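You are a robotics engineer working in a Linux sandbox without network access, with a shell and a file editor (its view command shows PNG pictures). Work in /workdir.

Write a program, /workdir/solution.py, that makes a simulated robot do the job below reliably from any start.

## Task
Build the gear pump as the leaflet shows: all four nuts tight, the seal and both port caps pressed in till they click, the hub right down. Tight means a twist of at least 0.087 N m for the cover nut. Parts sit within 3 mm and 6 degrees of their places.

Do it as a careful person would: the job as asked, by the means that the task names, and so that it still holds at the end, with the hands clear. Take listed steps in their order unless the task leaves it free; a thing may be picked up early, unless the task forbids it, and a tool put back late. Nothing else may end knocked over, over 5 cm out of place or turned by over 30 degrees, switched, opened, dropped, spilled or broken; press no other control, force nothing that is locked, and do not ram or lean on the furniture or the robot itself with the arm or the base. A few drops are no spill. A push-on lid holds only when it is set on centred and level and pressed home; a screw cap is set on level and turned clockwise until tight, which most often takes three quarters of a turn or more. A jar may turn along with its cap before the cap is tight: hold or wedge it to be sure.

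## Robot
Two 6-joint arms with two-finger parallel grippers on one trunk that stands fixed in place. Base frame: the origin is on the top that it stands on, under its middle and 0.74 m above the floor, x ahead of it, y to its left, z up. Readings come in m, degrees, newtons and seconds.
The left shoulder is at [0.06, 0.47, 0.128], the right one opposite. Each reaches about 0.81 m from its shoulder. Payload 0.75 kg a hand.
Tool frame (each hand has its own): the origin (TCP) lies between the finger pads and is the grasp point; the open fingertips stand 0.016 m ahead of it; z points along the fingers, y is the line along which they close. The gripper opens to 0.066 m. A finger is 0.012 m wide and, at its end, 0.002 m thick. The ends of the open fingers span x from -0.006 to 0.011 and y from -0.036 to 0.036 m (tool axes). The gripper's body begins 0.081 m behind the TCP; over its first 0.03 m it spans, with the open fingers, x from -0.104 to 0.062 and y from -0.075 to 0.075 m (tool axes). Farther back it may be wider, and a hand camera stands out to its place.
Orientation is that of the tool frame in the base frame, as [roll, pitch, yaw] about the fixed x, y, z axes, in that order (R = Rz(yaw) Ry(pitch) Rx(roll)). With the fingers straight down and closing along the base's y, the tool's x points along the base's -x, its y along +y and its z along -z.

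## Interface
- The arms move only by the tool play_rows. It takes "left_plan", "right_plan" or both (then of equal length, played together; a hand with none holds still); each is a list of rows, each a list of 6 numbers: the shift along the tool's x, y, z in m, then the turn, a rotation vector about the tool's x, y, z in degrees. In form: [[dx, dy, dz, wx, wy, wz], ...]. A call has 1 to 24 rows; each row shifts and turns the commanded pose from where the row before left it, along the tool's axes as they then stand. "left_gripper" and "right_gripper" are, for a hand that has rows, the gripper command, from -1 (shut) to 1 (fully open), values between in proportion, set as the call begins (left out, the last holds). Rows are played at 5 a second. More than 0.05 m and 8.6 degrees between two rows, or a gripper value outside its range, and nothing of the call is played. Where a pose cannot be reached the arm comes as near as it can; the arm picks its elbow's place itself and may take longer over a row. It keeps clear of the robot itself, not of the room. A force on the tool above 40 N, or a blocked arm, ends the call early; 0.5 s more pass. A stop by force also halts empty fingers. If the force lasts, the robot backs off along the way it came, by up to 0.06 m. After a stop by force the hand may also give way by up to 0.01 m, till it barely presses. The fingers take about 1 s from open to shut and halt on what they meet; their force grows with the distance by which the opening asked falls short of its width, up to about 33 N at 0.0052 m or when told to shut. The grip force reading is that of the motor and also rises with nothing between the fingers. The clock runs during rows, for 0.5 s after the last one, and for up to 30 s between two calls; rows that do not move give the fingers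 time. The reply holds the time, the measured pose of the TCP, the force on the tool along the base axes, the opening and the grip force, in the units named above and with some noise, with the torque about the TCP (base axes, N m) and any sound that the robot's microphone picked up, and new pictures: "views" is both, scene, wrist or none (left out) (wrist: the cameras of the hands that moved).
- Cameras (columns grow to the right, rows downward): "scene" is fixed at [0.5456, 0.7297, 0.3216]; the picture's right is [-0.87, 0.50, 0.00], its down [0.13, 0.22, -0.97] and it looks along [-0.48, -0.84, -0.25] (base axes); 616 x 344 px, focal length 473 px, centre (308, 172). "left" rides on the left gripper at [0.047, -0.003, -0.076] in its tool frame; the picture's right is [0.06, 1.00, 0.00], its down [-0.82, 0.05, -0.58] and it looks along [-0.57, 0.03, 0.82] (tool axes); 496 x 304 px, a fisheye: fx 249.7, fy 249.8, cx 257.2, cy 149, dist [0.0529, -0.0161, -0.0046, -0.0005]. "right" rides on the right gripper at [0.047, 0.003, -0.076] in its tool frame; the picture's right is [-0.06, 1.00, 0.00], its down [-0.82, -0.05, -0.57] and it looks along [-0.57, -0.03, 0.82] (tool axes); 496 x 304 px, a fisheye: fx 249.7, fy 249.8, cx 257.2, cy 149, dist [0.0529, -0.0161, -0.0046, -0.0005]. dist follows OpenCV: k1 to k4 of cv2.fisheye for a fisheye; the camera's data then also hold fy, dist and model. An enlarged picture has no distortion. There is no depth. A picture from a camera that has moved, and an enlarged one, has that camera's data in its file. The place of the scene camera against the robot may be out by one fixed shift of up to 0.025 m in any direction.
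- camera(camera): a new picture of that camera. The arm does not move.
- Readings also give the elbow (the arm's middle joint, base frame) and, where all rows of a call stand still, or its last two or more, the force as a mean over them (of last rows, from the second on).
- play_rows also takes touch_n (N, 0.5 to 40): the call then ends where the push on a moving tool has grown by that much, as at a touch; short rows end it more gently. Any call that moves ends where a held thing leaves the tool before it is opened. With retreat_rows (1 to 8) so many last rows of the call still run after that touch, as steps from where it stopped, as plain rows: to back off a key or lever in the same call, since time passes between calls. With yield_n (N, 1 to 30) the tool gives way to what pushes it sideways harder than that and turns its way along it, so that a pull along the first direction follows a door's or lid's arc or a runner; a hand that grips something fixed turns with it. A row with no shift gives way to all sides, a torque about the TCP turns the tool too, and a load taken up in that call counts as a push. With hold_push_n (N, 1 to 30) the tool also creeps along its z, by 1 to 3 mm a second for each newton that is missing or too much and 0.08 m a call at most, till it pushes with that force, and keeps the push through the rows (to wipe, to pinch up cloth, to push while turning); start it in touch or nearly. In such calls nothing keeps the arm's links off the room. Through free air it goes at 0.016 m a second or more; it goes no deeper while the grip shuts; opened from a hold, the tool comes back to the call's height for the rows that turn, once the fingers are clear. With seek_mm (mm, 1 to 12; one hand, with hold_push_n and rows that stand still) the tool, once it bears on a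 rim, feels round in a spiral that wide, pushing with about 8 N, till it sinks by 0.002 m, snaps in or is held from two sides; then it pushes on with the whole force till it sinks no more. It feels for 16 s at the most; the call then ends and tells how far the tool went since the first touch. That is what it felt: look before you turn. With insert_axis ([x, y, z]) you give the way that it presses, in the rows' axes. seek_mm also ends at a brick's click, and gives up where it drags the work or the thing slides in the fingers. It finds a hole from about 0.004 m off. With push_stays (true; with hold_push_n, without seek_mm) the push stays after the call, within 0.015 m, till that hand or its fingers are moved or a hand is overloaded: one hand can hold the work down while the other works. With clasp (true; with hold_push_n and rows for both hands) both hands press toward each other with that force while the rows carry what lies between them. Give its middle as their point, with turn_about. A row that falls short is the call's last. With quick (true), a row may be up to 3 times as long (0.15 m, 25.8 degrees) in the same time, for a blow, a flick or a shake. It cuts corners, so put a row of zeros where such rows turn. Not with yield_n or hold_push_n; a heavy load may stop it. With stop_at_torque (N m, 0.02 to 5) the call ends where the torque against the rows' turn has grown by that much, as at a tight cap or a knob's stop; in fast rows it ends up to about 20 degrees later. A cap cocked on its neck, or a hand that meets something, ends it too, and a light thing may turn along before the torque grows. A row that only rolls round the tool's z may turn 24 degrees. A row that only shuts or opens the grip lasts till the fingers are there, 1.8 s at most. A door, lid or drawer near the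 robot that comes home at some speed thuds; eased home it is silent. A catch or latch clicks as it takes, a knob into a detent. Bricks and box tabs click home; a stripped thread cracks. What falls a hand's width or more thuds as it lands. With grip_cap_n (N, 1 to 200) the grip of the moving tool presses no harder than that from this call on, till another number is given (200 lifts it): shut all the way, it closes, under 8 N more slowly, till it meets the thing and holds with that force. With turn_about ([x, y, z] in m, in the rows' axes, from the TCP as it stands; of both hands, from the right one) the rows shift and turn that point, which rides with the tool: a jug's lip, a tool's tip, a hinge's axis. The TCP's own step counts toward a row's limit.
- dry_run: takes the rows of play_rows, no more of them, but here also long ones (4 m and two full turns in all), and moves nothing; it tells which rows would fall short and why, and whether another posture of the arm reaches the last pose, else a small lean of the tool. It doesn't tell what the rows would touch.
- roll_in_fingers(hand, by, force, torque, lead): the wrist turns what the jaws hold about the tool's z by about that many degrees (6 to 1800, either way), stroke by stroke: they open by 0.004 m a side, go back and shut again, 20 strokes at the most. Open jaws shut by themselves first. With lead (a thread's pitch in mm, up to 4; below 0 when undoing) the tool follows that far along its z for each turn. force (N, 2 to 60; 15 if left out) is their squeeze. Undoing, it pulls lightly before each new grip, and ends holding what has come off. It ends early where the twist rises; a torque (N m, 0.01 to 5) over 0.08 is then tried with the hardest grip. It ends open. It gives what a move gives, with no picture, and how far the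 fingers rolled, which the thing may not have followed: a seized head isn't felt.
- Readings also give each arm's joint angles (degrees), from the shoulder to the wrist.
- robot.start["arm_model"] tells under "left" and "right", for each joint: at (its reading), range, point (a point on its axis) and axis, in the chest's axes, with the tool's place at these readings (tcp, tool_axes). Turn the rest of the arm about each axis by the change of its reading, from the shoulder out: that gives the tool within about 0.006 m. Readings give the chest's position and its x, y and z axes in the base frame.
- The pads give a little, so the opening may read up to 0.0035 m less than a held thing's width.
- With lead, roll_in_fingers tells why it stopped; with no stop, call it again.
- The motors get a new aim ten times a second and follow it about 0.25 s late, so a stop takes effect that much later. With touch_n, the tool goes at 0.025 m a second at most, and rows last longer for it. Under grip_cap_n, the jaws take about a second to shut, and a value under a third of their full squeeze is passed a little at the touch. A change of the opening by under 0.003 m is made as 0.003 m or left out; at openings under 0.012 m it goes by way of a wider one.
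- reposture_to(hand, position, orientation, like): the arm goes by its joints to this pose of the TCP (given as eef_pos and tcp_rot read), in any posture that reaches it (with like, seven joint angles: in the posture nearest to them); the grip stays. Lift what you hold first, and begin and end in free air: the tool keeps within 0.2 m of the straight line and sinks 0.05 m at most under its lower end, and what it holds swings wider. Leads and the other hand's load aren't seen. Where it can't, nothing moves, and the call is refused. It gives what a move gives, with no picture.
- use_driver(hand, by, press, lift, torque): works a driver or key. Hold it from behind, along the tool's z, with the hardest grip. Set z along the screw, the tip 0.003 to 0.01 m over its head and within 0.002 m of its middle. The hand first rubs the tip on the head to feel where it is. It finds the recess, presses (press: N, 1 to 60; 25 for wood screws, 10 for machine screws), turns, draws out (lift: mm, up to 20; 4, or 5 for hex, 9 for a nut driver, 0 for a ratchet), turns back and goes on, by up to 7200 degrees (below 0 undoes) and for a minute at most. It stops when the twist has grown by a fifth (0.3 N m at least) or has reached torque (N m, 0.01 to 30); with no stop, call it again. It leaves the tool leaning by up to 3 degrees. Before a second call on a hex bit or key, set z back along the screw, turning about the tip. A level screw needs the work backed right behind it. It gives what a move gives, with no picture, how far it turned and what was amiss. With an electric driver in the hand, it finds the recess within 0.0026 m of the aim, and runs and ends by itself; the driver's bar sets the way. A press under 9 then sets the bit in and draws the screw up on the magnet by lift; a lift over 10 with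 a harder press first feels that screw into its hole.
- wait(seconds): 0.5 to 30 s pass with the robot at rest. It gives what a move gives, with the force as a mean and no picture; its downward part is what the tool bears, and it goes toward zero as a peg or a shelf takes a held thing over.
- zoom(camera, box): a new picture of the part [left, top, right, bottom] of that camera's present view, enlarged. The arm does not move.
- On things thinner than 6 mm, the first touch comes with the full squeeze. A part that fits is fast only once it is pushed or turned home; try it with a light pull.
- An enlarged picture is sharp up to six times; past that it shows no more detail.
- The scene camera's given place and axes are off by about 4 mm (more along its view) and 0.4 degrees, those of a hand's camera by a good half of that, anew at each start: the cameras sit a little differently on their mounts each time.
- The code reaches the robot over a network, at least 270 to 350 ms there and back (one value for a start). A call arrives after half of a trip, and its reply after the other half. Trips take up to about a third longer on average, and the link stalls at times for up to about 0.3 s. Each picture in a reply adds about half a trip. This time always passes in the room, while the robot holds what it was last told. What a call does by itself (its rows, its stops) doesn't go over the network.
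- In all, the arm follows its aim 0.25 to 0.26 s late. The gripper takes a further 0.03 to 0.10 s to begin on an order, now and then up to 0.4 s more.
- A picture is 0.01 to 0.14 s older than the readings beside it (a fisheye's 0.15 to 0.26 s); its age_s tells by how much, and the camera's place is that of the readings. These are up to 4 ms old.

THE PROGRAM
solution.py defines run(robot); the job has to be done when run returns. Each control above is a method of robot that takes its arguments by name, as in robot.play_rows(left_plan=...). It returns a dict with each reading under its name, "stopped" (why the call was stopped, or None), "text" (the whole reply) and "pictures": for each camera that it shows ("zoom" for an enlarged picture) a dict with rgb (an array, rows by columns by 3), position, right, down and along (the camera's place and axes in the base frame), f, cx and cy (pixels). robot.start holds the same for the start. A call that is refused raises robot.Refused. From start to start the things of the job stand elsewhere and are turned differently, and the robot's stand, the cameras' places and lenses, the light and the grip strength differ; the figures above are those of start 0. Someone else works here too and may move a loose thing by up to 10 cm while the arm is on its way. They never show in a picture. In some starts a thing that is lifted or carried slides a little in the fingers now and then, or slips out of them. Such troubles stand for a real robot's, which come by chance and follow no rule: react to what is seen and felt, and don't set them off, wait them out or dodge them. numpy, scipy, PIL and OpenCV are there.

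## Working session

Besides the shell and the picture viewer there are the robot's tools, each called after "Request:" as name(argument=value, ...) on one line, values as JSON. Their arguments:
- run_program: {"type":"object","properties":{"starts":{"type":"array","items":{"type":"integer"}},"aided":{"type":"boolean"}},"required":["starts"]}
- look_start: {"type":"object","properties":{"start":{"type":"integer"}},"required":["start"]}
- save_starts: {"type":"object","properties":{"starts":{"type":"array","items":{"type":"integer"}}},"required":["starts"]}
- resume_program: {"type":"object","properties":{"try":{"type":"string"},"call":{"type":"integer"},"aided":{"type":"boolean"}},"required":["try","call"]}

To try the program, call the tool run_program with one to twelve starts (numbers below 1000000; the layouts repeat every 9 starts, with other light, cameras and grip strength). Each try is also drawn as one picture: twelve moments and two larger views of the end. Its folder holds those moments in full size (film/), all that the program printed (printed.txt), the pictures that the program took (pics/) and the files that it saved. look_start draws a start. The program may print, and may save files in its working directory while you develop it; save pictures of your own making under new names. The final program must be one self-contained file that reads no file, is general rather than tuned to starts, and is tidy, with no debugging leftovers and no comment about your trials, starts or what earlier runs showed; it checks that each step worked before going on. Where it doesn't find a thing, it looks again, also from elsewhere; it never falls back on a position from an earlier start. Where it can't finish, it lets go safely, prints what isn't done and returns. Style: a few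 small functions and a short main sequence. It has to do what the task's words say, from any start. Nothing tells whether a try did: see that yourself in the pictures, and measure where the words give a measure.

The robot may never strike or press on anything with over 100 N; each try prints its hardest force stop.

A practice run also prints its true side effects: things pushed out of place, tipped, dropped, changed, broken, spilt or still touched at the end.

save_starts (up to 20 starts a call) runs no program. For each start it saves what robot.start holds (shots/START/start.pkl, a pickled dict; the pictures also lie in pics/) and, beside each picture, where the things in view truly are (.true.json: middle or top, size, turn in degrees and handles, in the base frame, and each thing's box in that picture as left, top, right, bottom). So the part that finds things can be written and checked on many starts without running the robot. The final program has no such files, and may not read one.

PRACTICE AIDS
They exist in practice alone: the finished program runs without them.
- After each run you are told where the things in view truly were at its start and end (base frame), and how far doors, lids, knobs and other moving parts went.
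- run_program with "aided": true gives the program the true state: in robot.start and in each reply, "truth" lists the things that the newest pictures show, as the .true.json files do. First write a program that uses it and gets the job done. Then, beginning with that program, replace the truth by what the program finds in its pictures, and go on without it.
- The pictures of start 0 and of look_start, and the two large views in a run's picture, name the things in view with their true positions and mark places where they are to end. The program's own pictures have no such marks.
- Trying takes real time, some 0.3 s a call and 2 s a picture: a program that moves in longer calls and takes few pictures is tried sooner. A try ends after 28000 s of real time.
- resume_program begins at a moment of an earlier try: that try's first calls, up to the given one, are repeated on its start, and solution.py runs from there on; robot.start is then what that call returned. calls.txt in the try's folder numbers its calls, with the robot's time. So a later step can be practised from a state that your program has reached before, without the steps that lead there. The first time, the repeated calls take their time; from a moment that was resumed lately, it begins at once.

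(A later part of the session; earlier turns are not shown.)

```bash
cd /workdir; ls; wc -l src/*; cat build.sh; for s in 621 622 623 624 625 626; do echo == $s; grep -E "^(DROP|TRUE|TROUBLE)|SPOT|GRIP|PICK" runs/039_start$s/trace.txt | tail -25; cat runs/039_start$s/printed.txt | tail -5; done | cut -c1-220
```

```text
__pycache__
build.sh
dev
mont.py
pics
runs
shots
solution.py
src
start0
tr.sh
   65 src/00_head.py
  103 src/10_shape.py
  100 src/20_parts.py
  153 src/30_view.py
  269 src/40_arm.py
   76 src/50_survey.py
  349 src/60_pick.py
  163 src/70_fit.py
  112 src/80_job.py
 1390 total
#!/bin/bash
# build.sh [test.py] : dev build (with harness); build.sh final : clean build
cd /workdir
if [ "$1" = final ]; then cat src/[0-9]*.py > solution.py; else
cat src/[0-9]*.py | sed 's/^def run(robot)/def main(robot)/' > solution.py; cat dev/harness.py "$@" >> solution.py; fi
python3 -m py_compile solution.py && wc -l solution.py
== 621
  GRIP washer (90, 0, 0) clear 9.0 cpu 0.05
  PICK washer False
  GRIP washer (90, 0, 0) clear 9.0 cpu 0.05
  PICK washer False
  SPOT WASHER [350 400] [] cpu 0.51
  SPOT WASHER [350 160] [] cpu 0.58
  SPOT WASHER [110  40] [] cpu 0.6
  SPOT WASHER [230  40] [] cpu 0.57
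  SPOT WASHER [-10  40] [] cpu 0.54
  SPOT WASHER [350  40] [] cpu 0.56
  SPOT WASHER [110 -80] [] cpu 0.59
  SPOT WASHER [230 -80] [] cpu 0.58
  SPOT WASHER [-10 -80] [] cpu 0.56
  SPOT WASHER [350 -80] [] cpu 0.58
TROUBLE no washer could be found and taken; trying again
  SPOT WASHER [128. 307.] [] cpu 0.55
  SPOT WASHER [110 280] [] cpu 0.61
  SPOT WASHER [110 400] [] cpu 0.52
  SPOT WASHER [230 280] [] cpu 0.58
  SPOT WASHER [230 400] [] cpu 0.56
  SPOT WASHER [-10 280] [] cpu 0.64
  SPOT WASHER [110 160] [] cpu 0.6
  SPOT WASHER [-10 400] [] cpu 0.57
  SPOT WASHER [230 160] [] cpu 0.58
  SPOT WASHER [-10 160] [[28.0, 119.0, 7.0], [26.0, 117.0, 1.0]] cpu 0.59
    if SPY.n>CAP: raise Enough()
                  ^^^^^^^^^^^^^^
<run_path>.Enough

calls 544 clock 1174.5 real 1843
== 622
  PICK washer False
  SPOT WASHER [-10 -80] [] cpu 0.61
  SPOT WASHER [350 -80] [] cpu 0.63
TROUBLE no washer could be found and taken; trying again
  SPOT WASHER [119. 305.] [] cpu 0.6
  SPOT WASHER [110 280] [] cpu 0.61
  SPOT WASHER [110 400] [] cpu 0.53
  SPOT WASHER [230 280] [] cpu 0.56
  SPOT WASHER [-10 280] [[31.0, 239.0, 1.0], [33.0, 242.0, 9.0], [36.0, 246.0, 17.0]] cpu 0.48
  GRIP washer (90, 0, 0) clear 9.0 cpu 0.06
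  PICK washer False
  GRIP washer (90, 0, 0) clear 9.0 cpu 0.05
  PICK washer False
  GRIP washer (90, 0, 0) clear 9.0 cpu 0.05
  PICK washer False
  SPOT WASHER [-10 280] [[66.0, 269.0, 9.0], [64.0, 267.0, 1.0], [34.0, 248.0, 17.0]] cpu 0.48
  GRIP washer (90, 0, 0) clear 9.0 cpu 0.06
  PICK washer False
  GRIP washer (90, 0, 0) clear 9.0 cpu 0.05
  PICK washer False
  GRIP washer (90, 0, 0) clear 9.0 cpu 0.05
  PICK washer False
  SPOT WASHER [-10 280] [[33.0, 245.0, 9.0], [30.0, 241.0, 1.0]] cpu 0.43
  GRIP washer (90, 0, 0) clear 9.0 cpu 0.06
  PICK washer False
    if SPY.n>CAP: raise Enough()
                  ^^^^^^^^^^^^^^
<run_path>.Enough

calls 627 clock 1350.8 real 2372
== 623
  SPOT WASHER [230 280] [] cpu 0.65
  SPOT WASHER [-10 280] [[26.0, 239.0, -0.0], [29.0, 242.0, 8.0], [31.0, 245.0, 16.0]] cpu 0.5
  GRIP washer (90, 0, 0) clear 9.0 cpu 0.06
  PICK washer False
  GRIP washer (90, 0, 0) clear 9.0 cpu 0.06
  PICK washer False
  GRIP washer (90, 0, 0) clear 9.0 cpu 0.05
  PICK washer False
  SPOT WASHER [-10 280] [[26.0, 241.0, -0.0], [32.0, 247.0, 16.0], [29.0, 244.0, 8.0]] cpu 0.48
  GRIP washer (90, 0, 0) clear 9.0 cpu 0.06
  PICK washer False
  GRIP washer (90, 0, 0) clear 9.0 cpu 0.05
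  PICK washer False
  GRIP washer (90, 0, 0) clear 9.0 cpu 0.05
  PICK washer False
  SPOT WASHER [-10 280] [[27.0, 241.0, -0.0], [32.0, 247.0, 16.0], [30.0, 244.0, 8.0]] cpu 0.46
  GRIP washer (90, 0, 0) clear 9.0 cpu 0.06
  PICK washer False
  GRIP washer (90, 0, 0) clear 9.0 cpu 0.05
  PICK washer False
  GRIP washer (90, 0, 0) clear 9.0 cpu 0.05
  PICK washer False
  SPOT WASHER [350 280] [[415.0, 245.0, 8.0], [412.0, 248.0, 16.0], [417.0, 242.0, -0.0]] cpu 0.54
  GRIP washer (90, 0, 0) clear 9.0 cpu 0.05
  PICK washer False
    if SPY.n>CAP: raise Enough()
                  ^^^^^^^^^^^^^^
<run_path>.Enough

calls 651 clock 1394.8 real 2371
== 624
  GRIP washer (105, 0, 0) clear 9.0 cpu 0.08
  PICK washer False
  GRIP washer (105, 0, 0) clear 9.0 cpu 0.08
  PICK washer False
  SPOT WASHER [350  40] [] cpu 0.58
  SPOT WASHER [350 -80] [] cpu 0.62
  SPOT WASHER [350 160] [[412.0, 128.0, 16.0]] cpu 0.54
  GRIP washer (90, 0, 0) clear 9.0 cpu 0.05
  PICK washer False
  SPOT WASHER [350 160] [[414.0, 127.0, 16.0], [417.0, 124.0, 8.0]] cpu 0.57
  GRIP washer (90, 0, 0) clear 9.0 cpu 0.06
  PICK washer False
  GRIP washer (90, 0, 0) clear 9.0 cpu 0.06
  PICK washer False
  SPOT WASHER [350 160] [] cpu 0.53
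  SPOT WASHER [110 280] [] cpu 0.66
  SPOT WASHER [230 280] [] cpu 0.63
  SPOT WASHER [-10 280] [[21.0, 247.0, 8.0], [24.0, 250.0, 16.0]] cpu 0.54
  GRIP washer (90, 0, 0) clear 9.0 cpu 0.06
  PICK washer False
  GRIP washer (90, 0, 0) clear 9.0 cpu 0.06
  PICK washer False
  SPOT WASHER [-10 280] [[24.0, 253.0, 16.0], [21.0, 250.0, 8.0]] cpu 0.57
  GRIP washer (90, 0, 0) clear 9.0 cpu 0.06
  PICK washer False
    if SPY.n>CAP: raise Enough()
                  ^^^^^^^^^^^^^^
<run_path>.Enough

calls 514 clock 1135.3 real 1847
== 625
  GRIP washer (90, 0, 0) clear 9.0 cpu 0.14
  PICK washer True
  GRIP washer (90, 0, 0) clear 9.0 cpu 0.06
  GRIP washer (90, 0, 0) clear 9.0 cpu 0.16
  PICK washer True
DROP at [ 25.  33. 121.]
TRUE [('thick washer', (-18.0, -37.0, 79.0), 0), ('thick washer', (-18.0, 36.0, 79.0), 0), ('thick washer', (18.0, 37.0, 79.0), 0), ('thick washer', (100.0, -28.0, 2.0), 180)]
TROUBLE dropped; trying again
  SPOT WASHER [146.  52.] [[220.0, -4.0, 7.0], [218.0, -0.0, 15.0], [222.0, -8.0, -1.0]] cpu 0.55
  GRIP washer (90, 0, 0) clear 9.0 cpu 0.05
  GRIP washer (90, 0, 0) clear 9.0 cpu 0.18
TROUBLE the left arm had to stop: stopped in row 13 (left hand): the force on the tool passed its limit at 42 N (the readings are from after the stop); the commanded pose is now the measured one; trying again
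  SPOT WASHER [146.  52.] [[219.0, -4.0, 7.0], [222.0, -8.0, -1.0], [217.0, -0.0, 15.0]] cpu 0.58
  GRIP washer (90, 0, 0) clear 9.0 cpu 0.05
  GRIP washer (90, 0, 0) clear 9.0 cpu 0.19
TROUBLE the left arm had to stop: stopped in row 11 (left hand): the force on the tool passed its limit at 43 N (the readings are from after the stop); the commanded pose is now the measured one; trying again
  SPOT WASHER [146.  52.] [[219.0, -4.0, 7.0], [217.0, -0.0, 15.0], [222.0, -8.0, -1.0]] cpu 0.58
  GRIP washer (90, 0, 0) clear 9.0 cpu 0.06
  GRIP washer (90, 0, 0) clear 9.0 cpu 0.19
TROUBLE the left arm had to stop: stopped in row 11 (left hand): the force on the tool passed its limit at 42 N (the readings are from after the stop); the commanded pose is now the measured one; trying again
  SPOT WASHER [146.  52.] [[220.0, -4.0, 7.0], [217.0, -0.0, 15.0], [222.0, -9.0, -1.0]] cpu 0.61
  GRIP washer (90, 0, 0) clear 9.0 cpu 0.06
  GRIP washer (90, 0, 0) clear 9.0 cpu 0.2
TROUBLE the left arm had to stop: stopped in row 12 (left hand): the force on the tool passed its limit at 42 N (the readings are from after the stop); the commanded pose is now the measured one; trying again
TROUBLE FAILED the washer could not be fitted
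[701] the left arm had to stop: stopped in row 11 (left hand): the force on the tool passed its limit at 43 N (the readings are from after the stop); the commanded pose is now the measured one; trying again
[715] the left arm had to stop: stopped in row 11 (left hand): the force on the tool passed its limit at 42 N (the readings are from after the stop); the commanded pose is now the measured one; trying again
[729] the left arm had to stop: stopped in row 12 (left hand): the force on the tool passed its limit at 42 N (the readings are from after the stop); the commanded pose is now the measured one; trying again
[734] FAILED the washer could not be fitted
calls 734 clock 1697.4 real 2804
== 626
  GRIP washer (90, 0, 0) clear 9.0 cpu 0.17
  PICK washer True
  GRIP washer (90, 0, 0) clear 9.0 cpu 0.06
  GRIP washer (90, 0, 0) clear 9.0 cpu 0.17
  PICK washer True
DROP at [ -2. 160. 107.]
TRUE [('thick washer', (-19.0, -37.0, 79.0), 0), ('thick washer', (18.0, 37.0, 79.0), 0), ('thick washer', (29.0, 145.0, 10.0), 180)]
TROUBLE dropped; trying again
  SPOT WASHER [104. 173.] [[137.0, 158.0, 8.0], [137.0, 161.0, 16.0], [136.0, 155.0, 0.0]] cpu 0.62
  GRIP washer (90, 0, 0) clear 9.0 cpu 0.06
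  GRIP washer (15, 0, 0) clear 3.73 cpu 0.19
  PICK washer True
  GRIP washer (90, 0, 0) clear 9.0 cpu 0.06
  GRIP washer (90, 0, 0) clear 9.0 cpu 0.16
  PICK washer True
DROP at [ 15.  72. 114.]
TRUE [('thick washer', (-19.0, -37.0, 79.0), 0), ('thick washer', (-18.0, 37.0, 79.0), 180), ('thick washer', (15.0, 85.0, 2.0), 180), ('thick washer', (18.0, 37.0, 79.0), 0)]
TROUBLE dropped; trying again
  SPOT WASHER [121.  85.] [[122.0, 100.0, 8.0], [121.0, 98.0, -0.0], [122.0, 102.0, 16.0]] cpu 0.59
  GRIP washer (90, 0, 0) clear 9.0 cpu 0.05
  GRIP washer (90, 14, 0) clear 9.0 cpu 0.18
  PICK washer False
  GRIP washer (90, 0, 0) clear 9.0 cpu 0.05
  GRIP washer (90, 14, 0) clear 9.0 cpu 0.19
  PICK washer True
[269] dropped; trying again
[316] dropped; trying again
RECOVERED
calls 355 clock 787.4 real 1283
```

```bash
cd /workdir; cat src/00_head* src/10_shape* src/20_parts* src/30_view*
```

```text
"""Builds the gear pump. Lengths are in mm, angles in degrees, poses are 4 x 4 matrices."""
from dataclasses import dataclass, replace
from itertools import product

import cv2
import numpy as np
from numpy.linalg import inv, norm
from scipy.spatial import ConvexHull
from scipy.spatial.transform import Rotation


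class Trouble(Exception):
    """A step did not work out."""


# ---------------------------------------------------------------- geometry

def pose(x=0.0, y=0.0, z=0.0, wx=0.0, wy=0.0, wz=0.0):
    """A shift and a rotation vector as a pose."""
    matrix = np.eye(4)
    matrix[:3, :3] = cv2.Rodrigues(np.radians([wx, wy, wz]))[0]
    matrix[:3, 3] = x, y, z
    return matrix


def unpose(matrix):
    return np.r_[matrix[:3, 3], Rotation.from_matrix(matrix[:3, :3]).as_rotvec(degrees=True)]


def frame(axes, origin):
    """The pose with these (rounded) axes and this origin, which is given in metres."""
    u, _, v = np.linalg.svd(np.array(axes, float).T)
    matrix = pose(*np.multiply(origin, 1000))
    matrix[:3, :3] = u @ v
    return matrix


def apply(matrix, points):
    return np.asarray(points, float) @ matrix[:3, :3].T + matrix[:3, 3]


def yaw(matrix):
    return np.degrees(np.arctan2(matrix[1, 0], matrix[0, 0]))


def wrap(angle, period=360):
    return (angle + period / 2) % period - period / 2


def polar(radius, angle):
    return np.stack([radius * np.cos(np.radians(angle)), radius * np.sin(np.radians(angle))], -1)


def level(matrix):
    return pose(*matrix[:3, 3], wz=yaw(matrix))


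def variants(place, turns=(0,), rises=(0,)):
    return [pose(z=rise) @ place @ pose(wz=turn) for turn in turns for rise in rises]


def first(items):
    return items[0]


# ---------------------------------------------------------------- shapes

def line(a, b, step=2.0):
    """Samples of a straight edge: rows of a point and the edge's direction there."""
    a, b = np.array(a, float), np.array(b, float)
    count = int(np.clip(norm(b - a) / step, 2, 24))
    share = (np.arange(count)[:, None] + 0.5) / count
    return np.c_[a + (b - a) * share, np.tile((b - a) / norm(b - a), (count, 1))]


def ring(radius, z, x=0.0, y=0.0, arc=(0, 360)):
    count = int(np.clip(4 * radius, 16, 48) * (arc[1] - arc[0]) / 360)
    angle = arc[0] + (arc[1] - arc[0]) * (np.arange(count) + 0.5) / count
    return np.c_[polar(radius, angle) + (x, y), np.full(count, z), polar(1, angle + 90), np.zeros(count)]


def path(corners, z, step=2.0):
    return np.vstack([line((*a, z), (*b, z), step) for a, b in zip(corners, corners[1:])])


def outline(hx, hy, z, corner, x=0.0, y=0.0):
    """The four sides of a rectangle, without its rounded corners."""
    sides = [line((x + s * hx, y - hy + corner, z), (x + s * hx, y + hy - corner, z), 3) for s in (1, -1)]
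    ends = [line((x - hx + corner, y + s * hy, z), (x + hx - corner, y + s * hy, z), 3) for s in (1, -1)]
    return np.vstack(sides + ends)


def four(x, y):
    return [(x, y), (-x, -y), (-x, y), (x, -y)]


def prism(corners, z0, z1):
    return np.array([(x, y, z) for x, y in corners for z in (z0, z1)])


class Shape:
    """What a camera can see of a thing: sharp edges, upright rods (x, y, radius, z0, z1) and convex blocks."""

    def __init__(self, edges, rods=(), blocks=(), period=360):
        self.edges, self.rods, self.period = np.vstack(edges), rods, period
        bodies = [prism(polar(r - 0.15, np.arange(0, 360, 20)) + (x, y), z0, z1) for x, y, r, z0, z1 in rods]
        self.hulls = [ConvexHull(body).equations for body in bodies + list(blocks)]
        self.radius = norm(self.edges[:, :2], axis=1).max()
        self.top = self.edges[:, 2].max()
        levels = self.edges[:, 2]
        self.face = levels[(abs(levels[:, None] - levels) < 1.6).dot(norm(self.edges[:, :2], axis=1) ** 2).argmax()]
        self.cell = np.clip(self.radius / 20, 0.35, 2.0)

    def features(self, rgb):
        return gradients(rgb, 0.7)[2]

    def template(self, turn):
        """The points of the largest flat face, turned that far, and the features to be expected there."""
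        rows = self.edges[abs(self.edges[:, 2] - self.face) < 1.6]
        return apply(pose(wz=turn), rows[:, :3]), doubled(apply(pose(wz=turn + 90), rows[:, 3:])) / len(rows)

    def hides(self, eye, points):
        """Which points lie behind this shape as seen from the eye (all in the shape's frame)."""
        hidden = np.zeros(len(points), bool)
        for hull in self.hulls:
            depth = hull[:, :3] @ eye + hull[:, 3] + 0.25
            slope = (points - eye) @ hull[:, :3].T + 1e-9
            cut = -depth / slope
            hidden |= np.where(slope < 0, cut, 0).max(1) < np.where(slope > 0, cut, 1).min(1).clip(max=1)
        return hidden

    def samples(self, eye):
        """The edges and the rods' flanks that can be seen from the eye."""
        rows = [self.edges]
        for x, y, radius, z0, z1 in self.rods:
            away = np.hypot(eye[0] - x, eye[1] - y)
            if away > 2 * radius:
                toward = np.degrees(np.arctan2(eye[1] - y, eye[0] - x))
                for side in (1, -1):
                    foot = polar(radius, toward + side * np.degrees(np.arccos(radius / away))) + (x, y)
                    rows.append(line((*foot, z0), (*foot, z1), 1 + (z1 - z0) / 12))
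        rows = np.vstack(rows)
        return rows[~self.hides(eye, rows[:, :3])]


class Steel:
    """A bright part on its side: a grey patch on the coloured bench, made of stretches (radius, x0, x1) along x."""
    cell = 1.0
    top = 50.0      # it may lie among things that stand this high

    def __init__(self, axis_height, stretches, period):
        x, y = np.mgrid[-65:65, -20:20] + 0.5
        patch = np.any([np.hypot(2.5 * (x - x.clip(x0, x1)), y) < 0.9 * r for r, x0, x1 in stretches], 0)
        near = cv2.dilate(np.uint8(patch), np.ones((7, 7))) > 0
        self.points, self.inside = np.dstack([x, y, np.full_like(x, axis_height)])[near], patch[near]
        self.radius = norm(self.points[:, :2], axis=1).max()
        self.face, self.period = axis_height, period

    def features(self, rgb):
        """From 0.5 for grey to -0.5 for a colour."""
        red, green, blue = np.log(rgb.astype(np.float32) + 2).transpose(2, 0, 1)
        return ((0.45 - abs(green - red) - abs(blue - red)) / 0.4).clip(-0.5, 0.5)[..., None]

    def template(self, turn):
        weights = np.where(self.inside, 1 / self.inside.sum(), -1 / (~self.inside).sum())
        return apply(pose(wz=turn), self.points), weights[:, None]


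# ---------------------------------------------------------------- the things of the job

TIP, OPEN = 16.0, 66.0
STUDS = four(18, 37)
DOWEL_X, GEAR_Y, PORT_X, PORT_Y = 20.5, 13.4, 14.1, 12.7
STUD_TOP, SHAFT_TOP = 63.0, 72.0


def slab(height, holes, period=180):
    """One layer of the pump. The holes' dark edges lie at the foot of their chamfers."""
    edges = [outline(28, 47, height - 0.5, 7)] + [ring(3.4, height - 0.8, x, y) for x, y in STUDS]
    return Shape(edges + holes, blocks=[prism(four(28, 47), 0, height - 1)], period=period)


def dowel_holes(z):
    return [ring(4.25, z, x) for x in (DOWEL_X, -DOWEL_X)]


def teeth(z):
    return [line((*polar(10.2, a + s * 7.5), z - 0.5), (*polar(14.6, a + s * 1.8), z - 0.5), 1.4)
            for a in range(0, 360, 30) for s in (1, -1)]


def hub():
    jaws = [polar(np.array([7.95, 14.45, 14.45, 14.45, 7.95, 7.95]), np.array([-19, -21.5, 0, 21.5, 19, -19]) + a)
            for a in (90, 210, 330)]
    edges = [ring(14.65, 14.1), ring(5.15, 14.5), line((-2.6, 3.8, 14.1), (2.6, 3.8, 14.1), 0.6)]
    return Shape(edges + [path(jaw, 21.8, 1.1) for jaw in jaws], blocks=[prism(jaw, 15, 21) for jaw in jaws])


def fallen_nut():
    """The two upper faces of a nut that lies on its side, with its axis along x."""
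    eaves = [(4.9, 7.85), (0, 10.7), (-4.9, 7.85)]
    ends = [line((x, *a), (x, *b), 0.6) for x in (4.15, -4.15) for a, b in zip(eaves, eaves[1:])]
    return Shape(ends + [line((-4, *eave), (4, *eave), 0.6) for eave in eaves], period=180)


def tray(hx, hy, height):
    screws = [ring(4.12, height + 1, s * (hx - 8.1), -s * (hy - 8.2)) for s in (1, -1)]
    return Shape([outline(hx, hy, height, 6)] + screws, period=180)


def cap(radius):
    return Shape([ring(radius, 15.2), ring(radius, 5.1)], [(0, 0, radius, 5.1, 15.2)], period=0)


def finger(opening, side, up):
    """The corners of one finger's cross-section that far up from its tip, in the tool's frame."""
    inner, outer = opening / 2 - 0.12 + 0.105 * up, opening / 2 + 1.43 + 0.458 * up
    return np.array([(x, side * y, TIP - up) for x in (-1.46 - 0.372 * up, 8.52 + 0.194 * up) for y in (inner, outer)])


def fingers(opening):
    """The fingers as the hand's camera sees them: their bare outline, and as something that blocks the view."""
    edges, blocks = [], []
    for side in (1, -1):
        tip, waist, root = (finger(opening, side, up) for up in (0, 25, 75))
        edges += [line(tip[0], tip[2], 0.8), line(tip[0], waist[0]), line(tip[3], waist[3])]
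        blocks.append(np.vstack([tip, root, root + (0, side * 30, 0)]))
    return Shape(edges), Shape(edges, blocks=blocks)


FIXTURE = Shape(
    [outline(46.04, 64.53, -20.9, 7)]
    + [outline(7.7, 3.66, -11.64, 1, x, y) for x, y in four(10.42, 51.47)]
    + [outline(3.66, 7.7, -11.64, 1, x, y) for x, y in four(32.48, 29.43)]
    + [ring(3.97, 0, x) for x in (DOWEL_X, -DOWEL_X)] + [ring(6.08, 0, 0, y) for y in (GEAR_Y, -GEAR_Y)]
    + [ring(1.87, STUD_TOP, x, y) for x, y in STUDS],
    [(x, y, 2.86, 0, STUD_TOP - 1) for x, y in STUDS], [prism(four(28, 47), -20, -0.5)], period=180)
FIXTURE_Z = 30.0

PLATE = slab(4, dowel_holes(3.2) + [ring(6.3, 3.2, 0, y) for y in (GEAR_Y, -GEAR_Y)])
CASE = slab(20, dowel_holes(19.2) + [ring(15.6, 19.1, 0, s * GEAR_Y, (90 * s - 142, 90 * s + 142)) for s in (1, -1)])
COVER = slab(20, [ring(r, 20, -PORT_X, PORT_Y) for r in (7.3, 9.5)] + [ring(r, 20, PORT_X, PORT_Y) for r in (8.3, 10.5)]
             + [ring(11.3, 19.5, 0, -GEAR_Y)], period=360)
DOWEL = Shape([ring(2.8, 48), ring(4, 46.8), ring(4, 1.2)], [(0, 0, 4, 1.2, 46.8)], period=0)
IDLER = Shape(teeth(34) + [ring(4.9, 46), ring(6, 44.9)], [(0, 0, 6, 34, 45)], period=30)
DRIVE = Shape(teeth(34) + [ring(5, 80.3, arc=(145, 395)), line((-3, 4, 80.3), (3, 4, 80.3), 1), ring(6, 66.3)],
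              [(0, 0, 6, 34, 66), (0, 0, 5, 67, 80)])
WASHER = Shape([ring(8.32, 2.8), ring(3.14, 2.6)], period=0)
NUT = Shape([path(polar(5.6, np.arange(0, 361, 60)), 8.5, 1), ring(3.26, 8.8)], period=60)
FALLEN_NUT = fallen_nut()
FALLEN_DOWEL = Steel(4, [(4, -23, 23)], 180)
FALLEN_IDLER = Steel(14.5, [(6, -22, 22), (14.5, -10, 10)], 180)
FALLEN_DRIVE = Steel(14.5, [(5, -22, -8), (6, -8, 57), (14.5, 25, 45)], 360)
RED_CAP, BLUE_CAP = cap(7.82), cap(8.81)
SEAL = Shape([ring(11.04, 15.2), ring(6.33, 15.55)], [(0, 0, 11.04, 6, 15)], period=0)
HUB, HUB_FLAT = hub(), Shape([line((-2.6, 3.8, 14.1), (2.6, 3.8, 14.1), 0.3)])
SHAFT_END = Shape([line((-3, 4, 14), (3, 4, 14), 0.4), ring(5, 14, arc=(145, 395))])

GEAR_TRAY, NUT_TRAY, CAP_TRAY = tray(51.5, 94.4, 18), tray(41.9, 95, 7.3), tray(20.12, 52.3, 14)
SLOTS = {
    GEAR_TRAY: [(DOWEL, pose(-24.5, -32.25, 4)), (DOWEL, pose(-24.5, 32.25, 4)), (DRIVE, pose(24.5, -64.5, 4)),
                (IDLER, pose(24.5, 0, 4)), (SEAL, pose(24.5, 64.5, 12))],
    NUT_TRAY: [(WASHER, pose(-22, y, 16)) for y in (-69, -23, 23, 69)],
    CAP_TRAY: [(RED_CAP, pose(0, -25, 10)), (BLUE_CAP, pose(0, 25, 10))],
}
PEGS = [(22, y) for y in (-69, -23, 23, 69)]


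# ---------------------------------------------------------------- seeing

def sample(image, pixels):
    pixels = pixels.astype(np.float32)
    return cv2.remap(image, pixels[..., 0], pixels[..., 1], cv2.INTER_LINEAR)


def gradients(rgb, blur):
    """The colour gradient's tensor, the level of its noise, and the edges' directions as doubled angles."""
    smooth = cv2.GaussianBlur(16 * np.sqrt(rgb.astype(np.float32)), (0, 0), blur)
    gx, gy = cv2.Sobel(smooth, -1, 1, 0) / 8, cv2.Sobel(smooth, -1, 0, 1) / 8
    xx, xy, yy = (gx * gx).sum(2), (2 * gx * gy).sum(2), (gy * gy).sum(2)
    noise = 1.5 + 4 * float(np.median(xx + yy))
    return np.dstack([xx, xy, yy]), noise, np.dstack([xx - yy, xy]) / (xx + yy + noise)[..., None]


class View:
    """An enlarged picture from a hand's camera, with the camera's pose and what stands in its way."""

    def __init__(self, picture, q, hand, screens):
        self.rgb, self.q, self.hand, self.screens = picture["rgb"], q, hand, list(screens)
        self.tool = self.camera = np.eye(4)
        self.focal, self.centre = picture["f"], np.array([picture["cx"], picture["cy"]]) - 0.5
        self.tensor, self.noise, self.field = gradients(self.rgb, np.clip(self.focal / 900, 0.8, 1.6))

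    def project(self, place, points):
        seen = apply(inv(self.camera) @ place, points)
        return self.focal * seen[..., :2] / seen[..., 2:].clip(min=1) + self.centre

    def scale(self, place):
        """Pixels per mm at that place."""
        return self.focal / max((inv(self.camera) @ place)[2, 3], 30)

    def shows(self, place, points):
        pixels = self.project(place, points)
        keep = ((pixels > 3) & (pixels < np.array(self.rgb.shape[1::-1]) - 4)).all(1)
        for screen, at in [(self.hand, self.tool), *self.screens]:
            keep[keep] = ~screen.hides(apply(inv(at), self.camera[:3, 3]), apply(inv(at) @ place, points[keep]))
        return keep

    def visible(self, shape, place):
        rows = shape.samples(apply(inv(place), self.camera[:3, 3]))
        return rows[self.shows(place, rows[:, :3])]

    def normals(self, place, rows):
        pixels = self.project(place, rows[:, :3])
        along = self.project(place, rows[:, :3] + 0.1 * rows[:, 3:]) - pixels
        return pixels, along[:, ::-1] * (1, -1) / (norm(along, axis=1)[:, None] + 1e-9)

    def support(self, shape, place):
        """How well the picture bears out the shape at that place: about 0 for not at all, up to 1."""
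        rows = self.visible(shape, place)
        if len(rows) < 12:
            return 0.0
        pixels, normal = self.normals(place, rows)
        return float((sample(self.field, pixels[None])[0] * doubled(normal)).sum(1).mean())

    def offsets(self, pixels, normal, width):
        """How far along each normal the picture's edges lie, and how much that counts."""
        steps = np.arange(-2.5 * width - 1, 2.5 * width + 1.01, 0.5)
        tensor = sample(self.tensor, pixels[:, None] + steps[:, None] * normal[:, None])
        across = (tensor * np.c_[normal[:, 0] ** 2, normal.prod(1), normal[:, 1] ** 2][:, None]).sum(2)
        strength = ((2 * across - tensor[..., 0] - tensor[..., 2]).clip(min=0)
                    / (tensor[..., 0] + tensor[..., 2] + self.noise))[:, 1:-1]
        ridge = cv2.blur(np.sqrt(across.clip(min=0)), (3, 1))
        before, here, after = ridge[:, :-2], ridge[:, 1:-1], ridge[:, 2:]
        peak = (here > before) & (here >= after)
        where = steps[1:-1] + peak * 0.25 * (before - after) / (before - 2 * here + after - 1e-9)
        weight = peak * strength * here ** 0.5 * np.exp(-0.5 * (where / width) ** 2)
        total = weight.sum(1) + 1e-9
        return (weight * where).sum(1) / total, total / (total + 0.7)

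    def fit(self, shape, place, spread, slack=1.0, about=None):
        """Fits the shape to the edges within slack mm, and gives its place and the picture's information matrix.

        The spread says how far each of the six numbers may be off, in the shape's own frame or in that of about.
        """
        about = place if about is None else about
        inside = inv(about) @ place
        shift, prior = np.zeros(6), np.diag(1 / np.square(spread, dtype=float))
        information = np.zeros((6, 6))
        for width in np.r_[np.geomspace(max(slack * self.scale(place), 1.2), 1.0, 9), 1.0, 1.0, 1.0]:
            now = about @ pose(*shift)
            rows = self.visible(shape, now @ inside)
            if len(rows) < 12:
                break
            pixels, normal = self.normals(now @ inside, rows)
            offset, weight = self.offsets(pixels, normal, width)
            slopes = np.stack([((self.project(now @ pose(*step) @ inside, rows[:, :3]) - pixels) * normal).sum(1) / 0.01
                               for step in 0.01 * np.eye(6)], 1)
            weighted = slopes.T * weight / (width ** 2 + 3)
            information = weighted @ slopes
            shift += np.linalg.solve(information + prior, weighted @ offset - prior @ shift)
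        return about @ pose(*shift) @ inside, information

    def search(self, shape, guesses, spread, reach, about=None, count=4):
        """Slides each guess by up to reach mm, fits the likeliest, and gives the best one's support and place.

        The guesses slide in the level plane, or in the x-y plane of about.
        """
        step = max(reach / 12, 0.4)
        blurred = cv2.GaussianBlur(self.field, (0, 0), max(0.6 * step * self.scale(guesses[0]), 0.5))
        ticks = np.arange(-reach, reach + 0.01, step)
        shifts = np.array([(x, y, 0) for x in ticks for y in ticks]) @ (np.eye(3) if about is None else about[:3, :3].T)
        leads = []
        for guess in guesses:
            rows = self.visible(shape, guess)
            if len(rows) >= 12:
                rows = rows[np.unique(np.linspace(0, len(rows) - 1, 160).astype(int))]
                pixels = self.project(np.eye(4), shifts[:, None] + apply(guess, rows[:, :3]))
                score = (sample(blurred, pixels) * doubled(self.normals(guess, rows)[1])).sum(2).mean(1)
                leads.append((score.max(), pose(*shifts[score.argmax()]) @ guess))
        places = [self.fit(shape, place, spread, 2 * step, about)[0] for _, place in sorted(leads, key=first)[-count:]]
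        return max([(self.support(shape, place), place) for place in places], key=first, default=(0.0, guesses[0]))


def doubled(normal):
    return np.c_[normal[:, 0] ** 2 - normal[:, 1] ** 2, 2 * normal[:, 0] * normal[:, 1]]


def sweep(views, shape, height, centre, reach, count=3):
    """The likeliest places of a shape that rests level at that height, within reach of the centre."""
    cell = shape.cell
    ticks = np.arange(-reach - shape.radius, reach + shape.radius, cell)
    x, y = np.meshgrid(ticks + centre[0], ticks + centre[1])
    grid = np.dstack([x, y, np.full_like(x, height + shape.face)])
    total, weights = 0, 1e-9
    for view in views:
        shown = view.shows(np.eye(4), grid.reshape(-1, 3)).reshape(grid.shape[:2])
        nearness = 316 / norm(grid - view.camera[:3, 3], axis=2)
        weight = cv2.erode(shown.astype(np.float32), np.ones((5, 5))) * nearness ** 4
        smooth = cv2.GaussianBlur(view.rgb, (0, 0), max(0.4 * cell * view.scale(pose(*centre[:2], height)), 0.3))
        total = total + shape.features(sample(smooth, view.project(np.eye(4), grid))) * weight[..., None]
        weights = weights + weight
    layers = [cv2.GaussianBlur(layer, (0, 0), 0.8) for layer in np.float32(total.transpose(2, 0, 1) / weights)]
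    half = int(shape.radius / cell) + 2
    best, turns = np.full(grid.shape[:2], -1.0), np.zeros(grid.shape[:2])
    for turn in np.arange(0, max(shape.period, 1), 4):
        points, values = shape.template(turn)
        kernel = np.zeros((2 * half + 1, 2 * half + 1, len(layers)), np.float32)
        np.add.at(kernel, tuple(np.rint(points.T[1::-1] / cell).astype(int) + half), values)
        score = sum(cv2.filter2D(layer, -1, kernel[..., k], borderType=cv2.BORDER_CONSTANT)
                    for k, layer in enumerate(layers))
        turns[score > best] = turn
        best = np.maximum(best, score)
    found = []
    for _ in range(count):
        spot = np.unravel_index(best.argmax(), best.shape)
        found.append((best[spot], pose(*grid[spot][:2], height, wz=turns[spot])))
        best[norm(grid - grid[spot], axis=2) < 0.6 * shape.radius] = -1
    return found
```

```bash
cd /workdir; cat src/40_arm* src/50_survey*
```

```text
# ---------------------------------------------------------------- moving

SAFE_Z = 120.0
STIFFNESS = np.array([0.75, 5.3, 4.3, 0.2, 1.2, 0.2])
LAG = np.array([[-0.3, -1.7, -0.9, 0.1, 0.0, -0.3], [0.3, -0.35, -0.3, 0.1, 0.0, 0.35]])
RUN_UP = np.array([0.6, 0.8, 1.0, 0.0, -1.8, 1.5])
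JOINTS = [0, 1, 3, 4, 5, 6]


def downward(x, y, z, azimuth, lean=0):
    """The tool pointing down with its fingertips at that point, its x axis at that azimuth, and leaning that way."""
    return pose(x, y, z, wz=azimuth) @ pose(wy=lean) @ pose(z=TIP, wx=180)


def rows_between(tools):
    return [(unpose(inv(a) @ b) / [1000, 1000, 1000, 1, 1, 1]).tolist() for a, b in zip(tools, tools[1:])]


class Arm:
    """One arm. Its readings are corrected by a calibration, and its commands allow for the joints' lag."""

    def __init__(self, robot, side):
        self.robot, self.side = robot, side
        self.sign = 1 if side == "left" else -1
        self.facing = 90 * self.sign
        start = robot.start
        model, chest = start["arm_model"][side], frame(start["chest axes"], start["chest position"])
        self.q = self.goal = self.aim = self.rest = np.array(model["at"])[JOINTS]
        self.limits = np.array(model["range"])[JOINTS]
        self.pivots = apply(chest, np.array(model["point"])[JOINTS] * 1000)
        self.axes = np.array(model["axis"])[JOINTS] @ chest[:3, :3].T
        self.axes /= norm(self.axes, axis=1)[:, None]
        self.rest_tool = chest @ frame(model["tool_axes"], model["tcp"])
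        self.lens = {key: value for key, value in start["pictures"][side].items() if key != "rgb"}
        camera = frame([self.lens[axis] for axis in ("right", "down", "along")], self.lens["position"])
        self.given_mount = self.mount = inv(self.rest_tool) @ camera
        self.offset, self.lift = np.zeros(6), 0.0
        self.way, self.trim = np.full(6, 0.5), np.zeros(6)
        self.sightings, self.places = [], {}
        self.command, self.clicked, self.turned = 1.0, False, 0
        self.part = self.held = self.last_seen = None
        self.bumps = []
        self.read(start)

    def forward(self, q):
        """The tool's pose at these joint angles, and its change with each of them."""
        chain, axes, pivots = np.eye(4), [], []
        for axis, pivot, angle in zip(self.axes, self.pivots, q - self.rest):
            axes.append(chain[:3, :3] @ axis)
            pivots.append(apply(chain, pivot))
            chain = chain @ pose(*pivot, *axis * angle) @ pose(*-pivot)
        tool = chain @ self.rest_tool
        return tool, np.vstack([np.radians(np.cross(axes, tool[:3, 3] - pivots)).T, np.transpose(axes)])

    def inverse(self, tool, q):
        q = np.array(q, float)
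        for _ in range(40):
            now, slopes = self.forward(q)
            step = np.linalg.lstsq(slopes, np.r_[tool[:3, 3] - now[:3, 3], unpose(tool @ inv(now))[3:]], rcond=1e-4)[0]
            q += step / max(1, abs(step).max() / 25)
            if abs(step).max() < 1e-3:
                break
        q[5] = wrap(q[5])
        return q

    def joints_for(self, tool):
        return self.inverse(pose(z=-self.lift) @ tool, self.q + self.offset) - self.offset

    def true_pose(self, q):
        return pose(z=self.lift) @ self.forward(q + self.offset)[0]

    @property
    def tool(self):
        return self.true_pose(self.q)

    def lag(self, q):
        """How far the command has to lead each joint, going the way it last went."""
        reach = norm((self.forward(q)[0][:3, 3] - self.pivots[1])[:2])
        return (LAG[0] + self.way * (LAG[1] - LAG[0])) * [1, reach / 490, 1, 1, 1, 1] + self.trim

    def read(self, reply):
        self.reply = reply
        turn = Rotation.from_euler("xyz", reply[f"{self.side}_tcp_rot"], degrees=True).as_matrix()
        angles = np.array(reply[f"{self.side}_joint angles"])[JOINTS]
        self.q = self.inverse(frame(turn.T, reply[f"{self.side}_eef_pos"]), angles)
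        self.opening = 1000 * reply[f"{self.side}_gripper_width"]

    def resync(self):
        """Makes the robot's own command a known one again, where the tool now is."""
        self.goal, self.way = self.q, np.full(6, 0.5)
        self.aim = self.q + self.lag(self.q)
        tool = self.forward(self.aim)[0]
        try:
            self.read(self.robot.reposture_to(
                hand=self.side, position=(tool[:3, 3] / 1000).tolist(), like=np.insert(self.aim, 2, 0).tolist(),
                orientation=Rotation.from_matrix(tool[:3, :3]).as_euler("xyz", degrees=True).tolist()))
        except self.robot.Refused:
            self.aim = self.q

    def send(self, rows, opening=None, **options):
        if opening is not None:
            self.command = float(np.clip(2 * opening / OPEN - 1, -1, 1))
        self.read(self.robot.play_rows(**{f"{self.side}_plan": rows, f"{self.side}_gripper": self.command}, **options))
        heard = self.reply.get("heard", "")
        self.clicked = "snap" in heard or self.clicked and "pop" not in heard
        reason = self.reply["stopped"] or "out of reach" in self.reply["text"] and "out of reach"
        if reason or self.lost():
            self.resync()
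            if self.lost():
                reason, self.last_seen, self.part = f"the {self.part.name} slipped out", self.tool @ self.held, None
            raise Trouble(f"the {self.side} arm had to stop: {reason}")

    def lost(self):
        return self.part is not None and self.opening < self.part.width - 4.5

    def play(self, aims, opening=None):
        """Plays one row to each of these commanded joint angles, and more to the first if a push has to ease off."""
        aims = [*np.linspace(self.aim, aims[0], 2 + int(abs(aims[0] - self.aim).sum() / 4))[1:-1], *aims]
        for start in range(0, len(aims), 24):
            self.send(rows_between([self.forward(q)[0] for q in [self.aim, *aims[start:start + 24]]]), opening)
            self.aim = aims[start:start + 24][-1]

    def grip(self, opening, force=200):
        self.send([[0] * 6], opening, grip_cap_n=force)

    def roll(self, by):
        """Turns the last joint alone, clockwise as seen from behind the hand."""
        count = int(np.ceil(abs(by) / 23))
        self.send([[0, 0, 0, 0, 0, by / count]] * count + [[0] * 6])
        change = np.r_[np.zeros(5), by * np.sign(self.axes[5] @ self.rest_tool[:3, 2])]
        self.aim, self.goal = self.aim + change, self.goal + change

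    def course(self, end, pace):
        """The commands that take the tool on a straight line to these joint angles, easing in and out."""
        start, self.goal = self.goal, end
        self.way = np.where(abs(end - start) > 0.15, end > start, self.way)
        a, b = self.forward(start)[0], self.forward(end)[0]
        turn = max(norm(unpose(inv(a) @ b)[3:]), abs(end[5] - start[5]) + abs(end[0] - start[0]))
        count = int(np.ceil(1.35 * max(norm(b[:3, 3] - a[:3, 3]) / pace, turn / 8))) + 1
        time = np.arange(1, count + 1) / count
        aims = []
        for share in time - 0.3 * np.sin(2 * np.pi * time) / (2 * np.pi):
            q = start + share * (end - start)
            tool = self.forward(q)[0]
            tool[:3, 3] = a[:3, 3] + share * (b[:3, 3] - a[:3, 3])
            q = self.inverse(tool, q)
            aims.append(q + self.lag(q))
        return aims

    def move(self, *tools, pace=30.0, push=0.0, opening=None):
        """Goes through these poses at pace mm a row, and at the last presses down with push newtons."""
        aims = [aim for tool in tools for aim in self.course(self.joints_for(tool), pace)]
        give = np.degrees(self.forward(self.goal)[1][2]) / 1000 / STIFFNESS
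        aims += [aims[-1] - force * give for force in np.linspace(0, push, 1 + int(push / 3))]
        self.play(aims, opening)

    def miss(self, tool):
        """How far the fingertips, or the foot of what they hold, are from their place at this pose."""
        return apply(self.tool - tool, self.held[:3, 3] if self.part else (0, 0, TIP))

    def reading(self, name):
        """The upward part of a force or a torque."""
        return self.reply[f"{self.side}_{name}"][2]

    def placing(self, seat, height=0.0):
        """The tool's pose that puts the held part that high above the seat."""
        return seat @ pose(z=height) @ inv(self.held)

    def height_over(self, seat):
        return (inv(seat) @ self.tool @ self.held)[2, 3]

    def arrive(self, tool, tolerance=0.7):
        """Comes down to the pose with every joint moving the same way each time, till it is met closely."""
        goal, trim = self.joints_for(tool), self.trim
        for attempt in range(6):
            aims = self.course(goal - RUN_UP, 15) + self.course(goal, 2.5)
            self.play(aims + aims[-1:])
            if norm(self.miss(tool) * (1, 1, 0.5)) < tolerance * (1 + attempt / 5):
                return
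            self.trim = self.trim + 0.6 * (goal - self.q).clip(-0.8, 0.8)
        if norm(self.miss(tool)) > 3:
            self.trim = trim

    def route(self, tool):
        """The poses that lead up, across in front of the trunk and down to that one."""
        height = SAFE_Z + (max(self.held[2, 3], TIP) if self.part else TIP)
        here, there = [pose(z=max(height - end[2, 3], 0)) @ end for end in (self.tool, tool)]
        stops = [here] if here[2, 3] > self.tool[2, 3] + 1 else []
        back, front = sorted((here, there), key=lambda end: end[0, 3])
        if back[0, 3] < 100 and front[0, 3] - back[0, 3] > 40:
            stops.append(pose(x=0.8 * (front[0, 3] - back[0, 3])) @ back)
        if there[2, 3] > tool[2, 3] + 1:
            stops.append(there)
        return [*stops, tool]

    def travel(self, tool, opening=None):
        self.move(*self.route(tool), opening=opening)

    def reaches(self, tools, room):
        """Whether the arm gets through these poses, with that much room round the last, without meeting the robot."""
        tools = [*tools, *(pose(x, y) @ tools[-1] for x, y in four(room, room))]
        aims = np.array([self.joints_for(tool) for tool in tools])
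        if (aims < self.limits[:, 0] + 4).any() or (aims > self.limits[:, 1] - 4).any() or (aims[:, 4] < 12).any():
            return False
        halves = [q for a, b in zip([self.aim, *aims], aims) for q in ((a + b) / 2, b)]
        rows = rows_between([self.forward(q)[0] for q in [self.aim, *halves]])
        return "short" not in self.robot.dry_run(**{f"{self.side}_plan": rows})["text"]

    def bench(self, x, y):
        """The bench's height there, going by the nearest fixed thing."""
        shape = min(self.places, key=lambda shape: norm(self.places[shape][:2, 3] - (x, y)))
        return self.places[shape][2, 3] - (FIXTURE_Z if shape is FIXTURE else 0)

    def look(self, place, radius, screens=()):
        """An enlarged picture of what lies within radius mm of that place."""
        seen = inv(self.tool @ self.mount) @ place[:, 3]
        half = min(radius / seen[2], 0.7)
        corners = np.array([seen[:2] / seen[2] + np.multiply(side, half) for side in four(1, 1)])
        lens = self.lens
        matrix = np.array([[lens["f"], 0, lens["cx"]], [0, lens["fy"], lens["cy"]], [0, 0, 1]])
        pixels = cv2.fisheye.distortPoints(corners[None], matrix, np.array(lens["dist"], float))[0]
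        low, high = np.sort(pixels, 0)[1].clip(0, (470, 280)), np.sort(pixels, 0)[2].clip(24, (496, 304))
        picture = self.robot.zoom(camera=self.side, box=[int(v) for v in (*low, *high)])["pictures"]["zoom"]
        return self.update(View(picture, self.q, fingers(self.opening)[1], screens))

    def update(self, view):
        """Places a view's camera by the present calibration."""
        view.tool = self.true_pose(view.q)
        view.camera = view.tool @ self.mount
        return view

    def note(self, view, shape, place, information):
        """Keeps a sighting of a fixed thing (of the fingers, if the shape is None) and calibrates anew."""
        variance = inv(information + 1e-4 * np.eye(6)) + np.diag(np.square([0.15, 0.15, 0.2, 0.12, 0.12, 0.08]))
        self.sightings.append((view.q, shape, inv(view.camera) @ place, np.linalg.cholesky(inv(variance)).T))
        if shape:
            self.places.setdefault(shape, level(place))
        self.calibrate()

    def calibrate(self):
        """Finds the joints' offsets, the camera's mount and the fixed things' places that explain all sightings."""
        things = list(self.places)
        heights = [FIXTURE_Z if shape is FIXTURE else 0 for shape in things]

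        def adopt(x):
            self.offset, self.mount, self.lift = x[:6], self.given_mount @ pose(*x[6:12]), x[12]
            self.places = {shape: pose(*spot[:3], wz=spot[3]) for shape, spot in zip(things, x[13:].reshape(-1, 4))}

        def misfit(x):
            adopt(x)
            rows = [x[:13] / np.repeat([3, 2.5, 0.3, 4], [6, 3, 3, 1]), (x[15::4] - heights) / 2.5]
            for q, shape, seen, weight in self.sightings:
                expected = inv(self.true_pose(q)) @ self.places[shape] if shape else np.eye(4)
                rows.append(weight @ unpose(inv(self.mount @ seen) @ expected))
            return np.concatenate(rows)

        guess = [self.offset, unpose(inv(self.given_mount) @ self.mount), [self.lift]]
        x = np.concatenate(guess + [[*place[:3, 3], yaw(place)] for place in self.places.values()])
        for _ in range(2):
            rest = misfit(x)
            slopes = np.stack([misfit(x + step) - rest for step in 0.01 * np.eye(len(x))], 1) / 0.01
            step = np.zeros(len(x))
            for robust in (0, 0.25, 0.25, 0.25):
                weighted = slopes.T / np.sqrt(1 + robust * (rest + slopes @ step) ** 2)
                step = -np.linalg.solve(weighted @ slopes, weighted @ rest)
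            x = x + step
        adopt(x)


# ---------------------------------------------------------------- finding the fixed things

LOOSE = [6, 6, 6, 4, 4, 4]
BENCH = [(140, 280), (140, 120), (140, -20), (20, 200), (20, 70), (280, 230), (280, 70), (20, 280), (230, -80)]
TRAYS = {"left": [NUT_TRAY], "right": [GEAR_TRAY, CAP_TRAY]}


def look_down(arm, x, y, radius=230):
    """A picture of the bench round that spot, from high up."""
    arm.travel(downward(np.clip(x, 140, 300), arm.sign * np.clip(arm.sign * y + 50, 30, 330), 220, arm.facing), OPEN)
    return arm.look(pose(x, y), radius)


def find_fingers(arm, views):
    for view in views:
        shape, bare = fingers(arm.opening)[0], view.hand
        arm.update(view).hand = shape
        place, information = view.fit(shape, view.tool, [4, 4, 4, 0.2, 0.2, 0.2], 4)
        if view.support(shape, place) > 0.75:
            arm.note(view, None, place, information)
        view.hand = bare
    return any(shape is None for _, shape, _, _ in arm.sightings)


def find_fixture(arm, views):
    """Finds the fixture with the arm still uncalibrated, and calibrates on it from close by."""
    fits = []
    for view in views:
        for _, guess in sweep([arm.update(view)], FIXTURE, FIXTURE_Z, view.tool[:2, 3], 200, 2):
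            guesses = variants(guess, range(-6, 7, 2), (-8, 0, 8))
            fits.append((*view.search(FIXTURE, guesses, [9, 9, 12, 5, 5, 5], 15), view))
    support, place, view = max(fits, key=first)
    if support < 0.5:
        return False
    arm.note(view, FIXTURE, *view.fit(FIXTURE, place @ pose(wz=wrap(yaw(place), 180) - yaw(place)), LOOSE))
    arm.travel(downward(*arm.places[FIXTURE][:2, 3], SAFE_Z, arm.facing - 40) @ pose(x=25))
    for turn, height in (-40, 82), (40, 78), (0, 78), (0, 40):
        arm.arrive(arm.places[FIXTURE] @ downward(0, 0, height, arm.facing + turn) @ pose(x=20), 3)
        view = arm.look(arm.places[FIXTURE], 90)
        support, place = view.search(FIXTURE, variants(arm.places[FIXTURE], range(-4, 5, 2), (-4, 0, 4)), LOOSE, 10)
        if support < 0.5:
            return False
        arm.note(view, FIXTURE, *view.fit(FIXTURE, place, LOOSE))
    return True


def find_tray(arm, shape, views):
    """Looks from close by where the tray seems to be, and keeps its place if it is there with its contents."""
    for _, guess in sweep([arm.update(view) for view in views], shape, 0, (130, 170 * arm.sign), 230, 3):
        x, y = guess[:2, 3]
        tool = downward(x, y + arm.sign * (shape.radius - 35), SAFE_Z + 0.3 * shape.radius, arm.facing)
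        arm.travel(pose(z=8) @ tool)
        arm.arrive(tool, 3)
        view = arm.look(guess, shape.radius + 25)
        support, place = view.search(shape, variants(guess, np.arange(-4.5, 5, 1.5), (-4, 0, 4)), LOOSE, 10, count=8)
        contents, place = max(((np.mean([view.support(thing, way @ slot) for thing, slot in SLOTS[shape]]), way)
                               for way in variants(place, (0, 180))), key=first)
        if support > 0.5 and contents > 0.2:
            arm.note(view, shape, *view.fit(shape, place, LOOSE))
            return True
    return False


def survey(arm):
    """Calibrates the arm, and finds the fixture and the trays that it serves."""
    arm.resync()
    views, wanted = [], TRAYS[arm.side]
    for spots in BENCH[:3], BENCH[3:]:
        views += [look_down(arm, x, arm.sign * y) for x, y in spots]
        if find_fingers(arm, views[-len(spots):]) and find_fixture(arm, views):
            wanted = [shape for shape in wanted if not find_tray(arm, shape, views)]
            if not wanted:
                return
    raise Trouble(f"the {arm.side} camera found no fixture or no tray")
```

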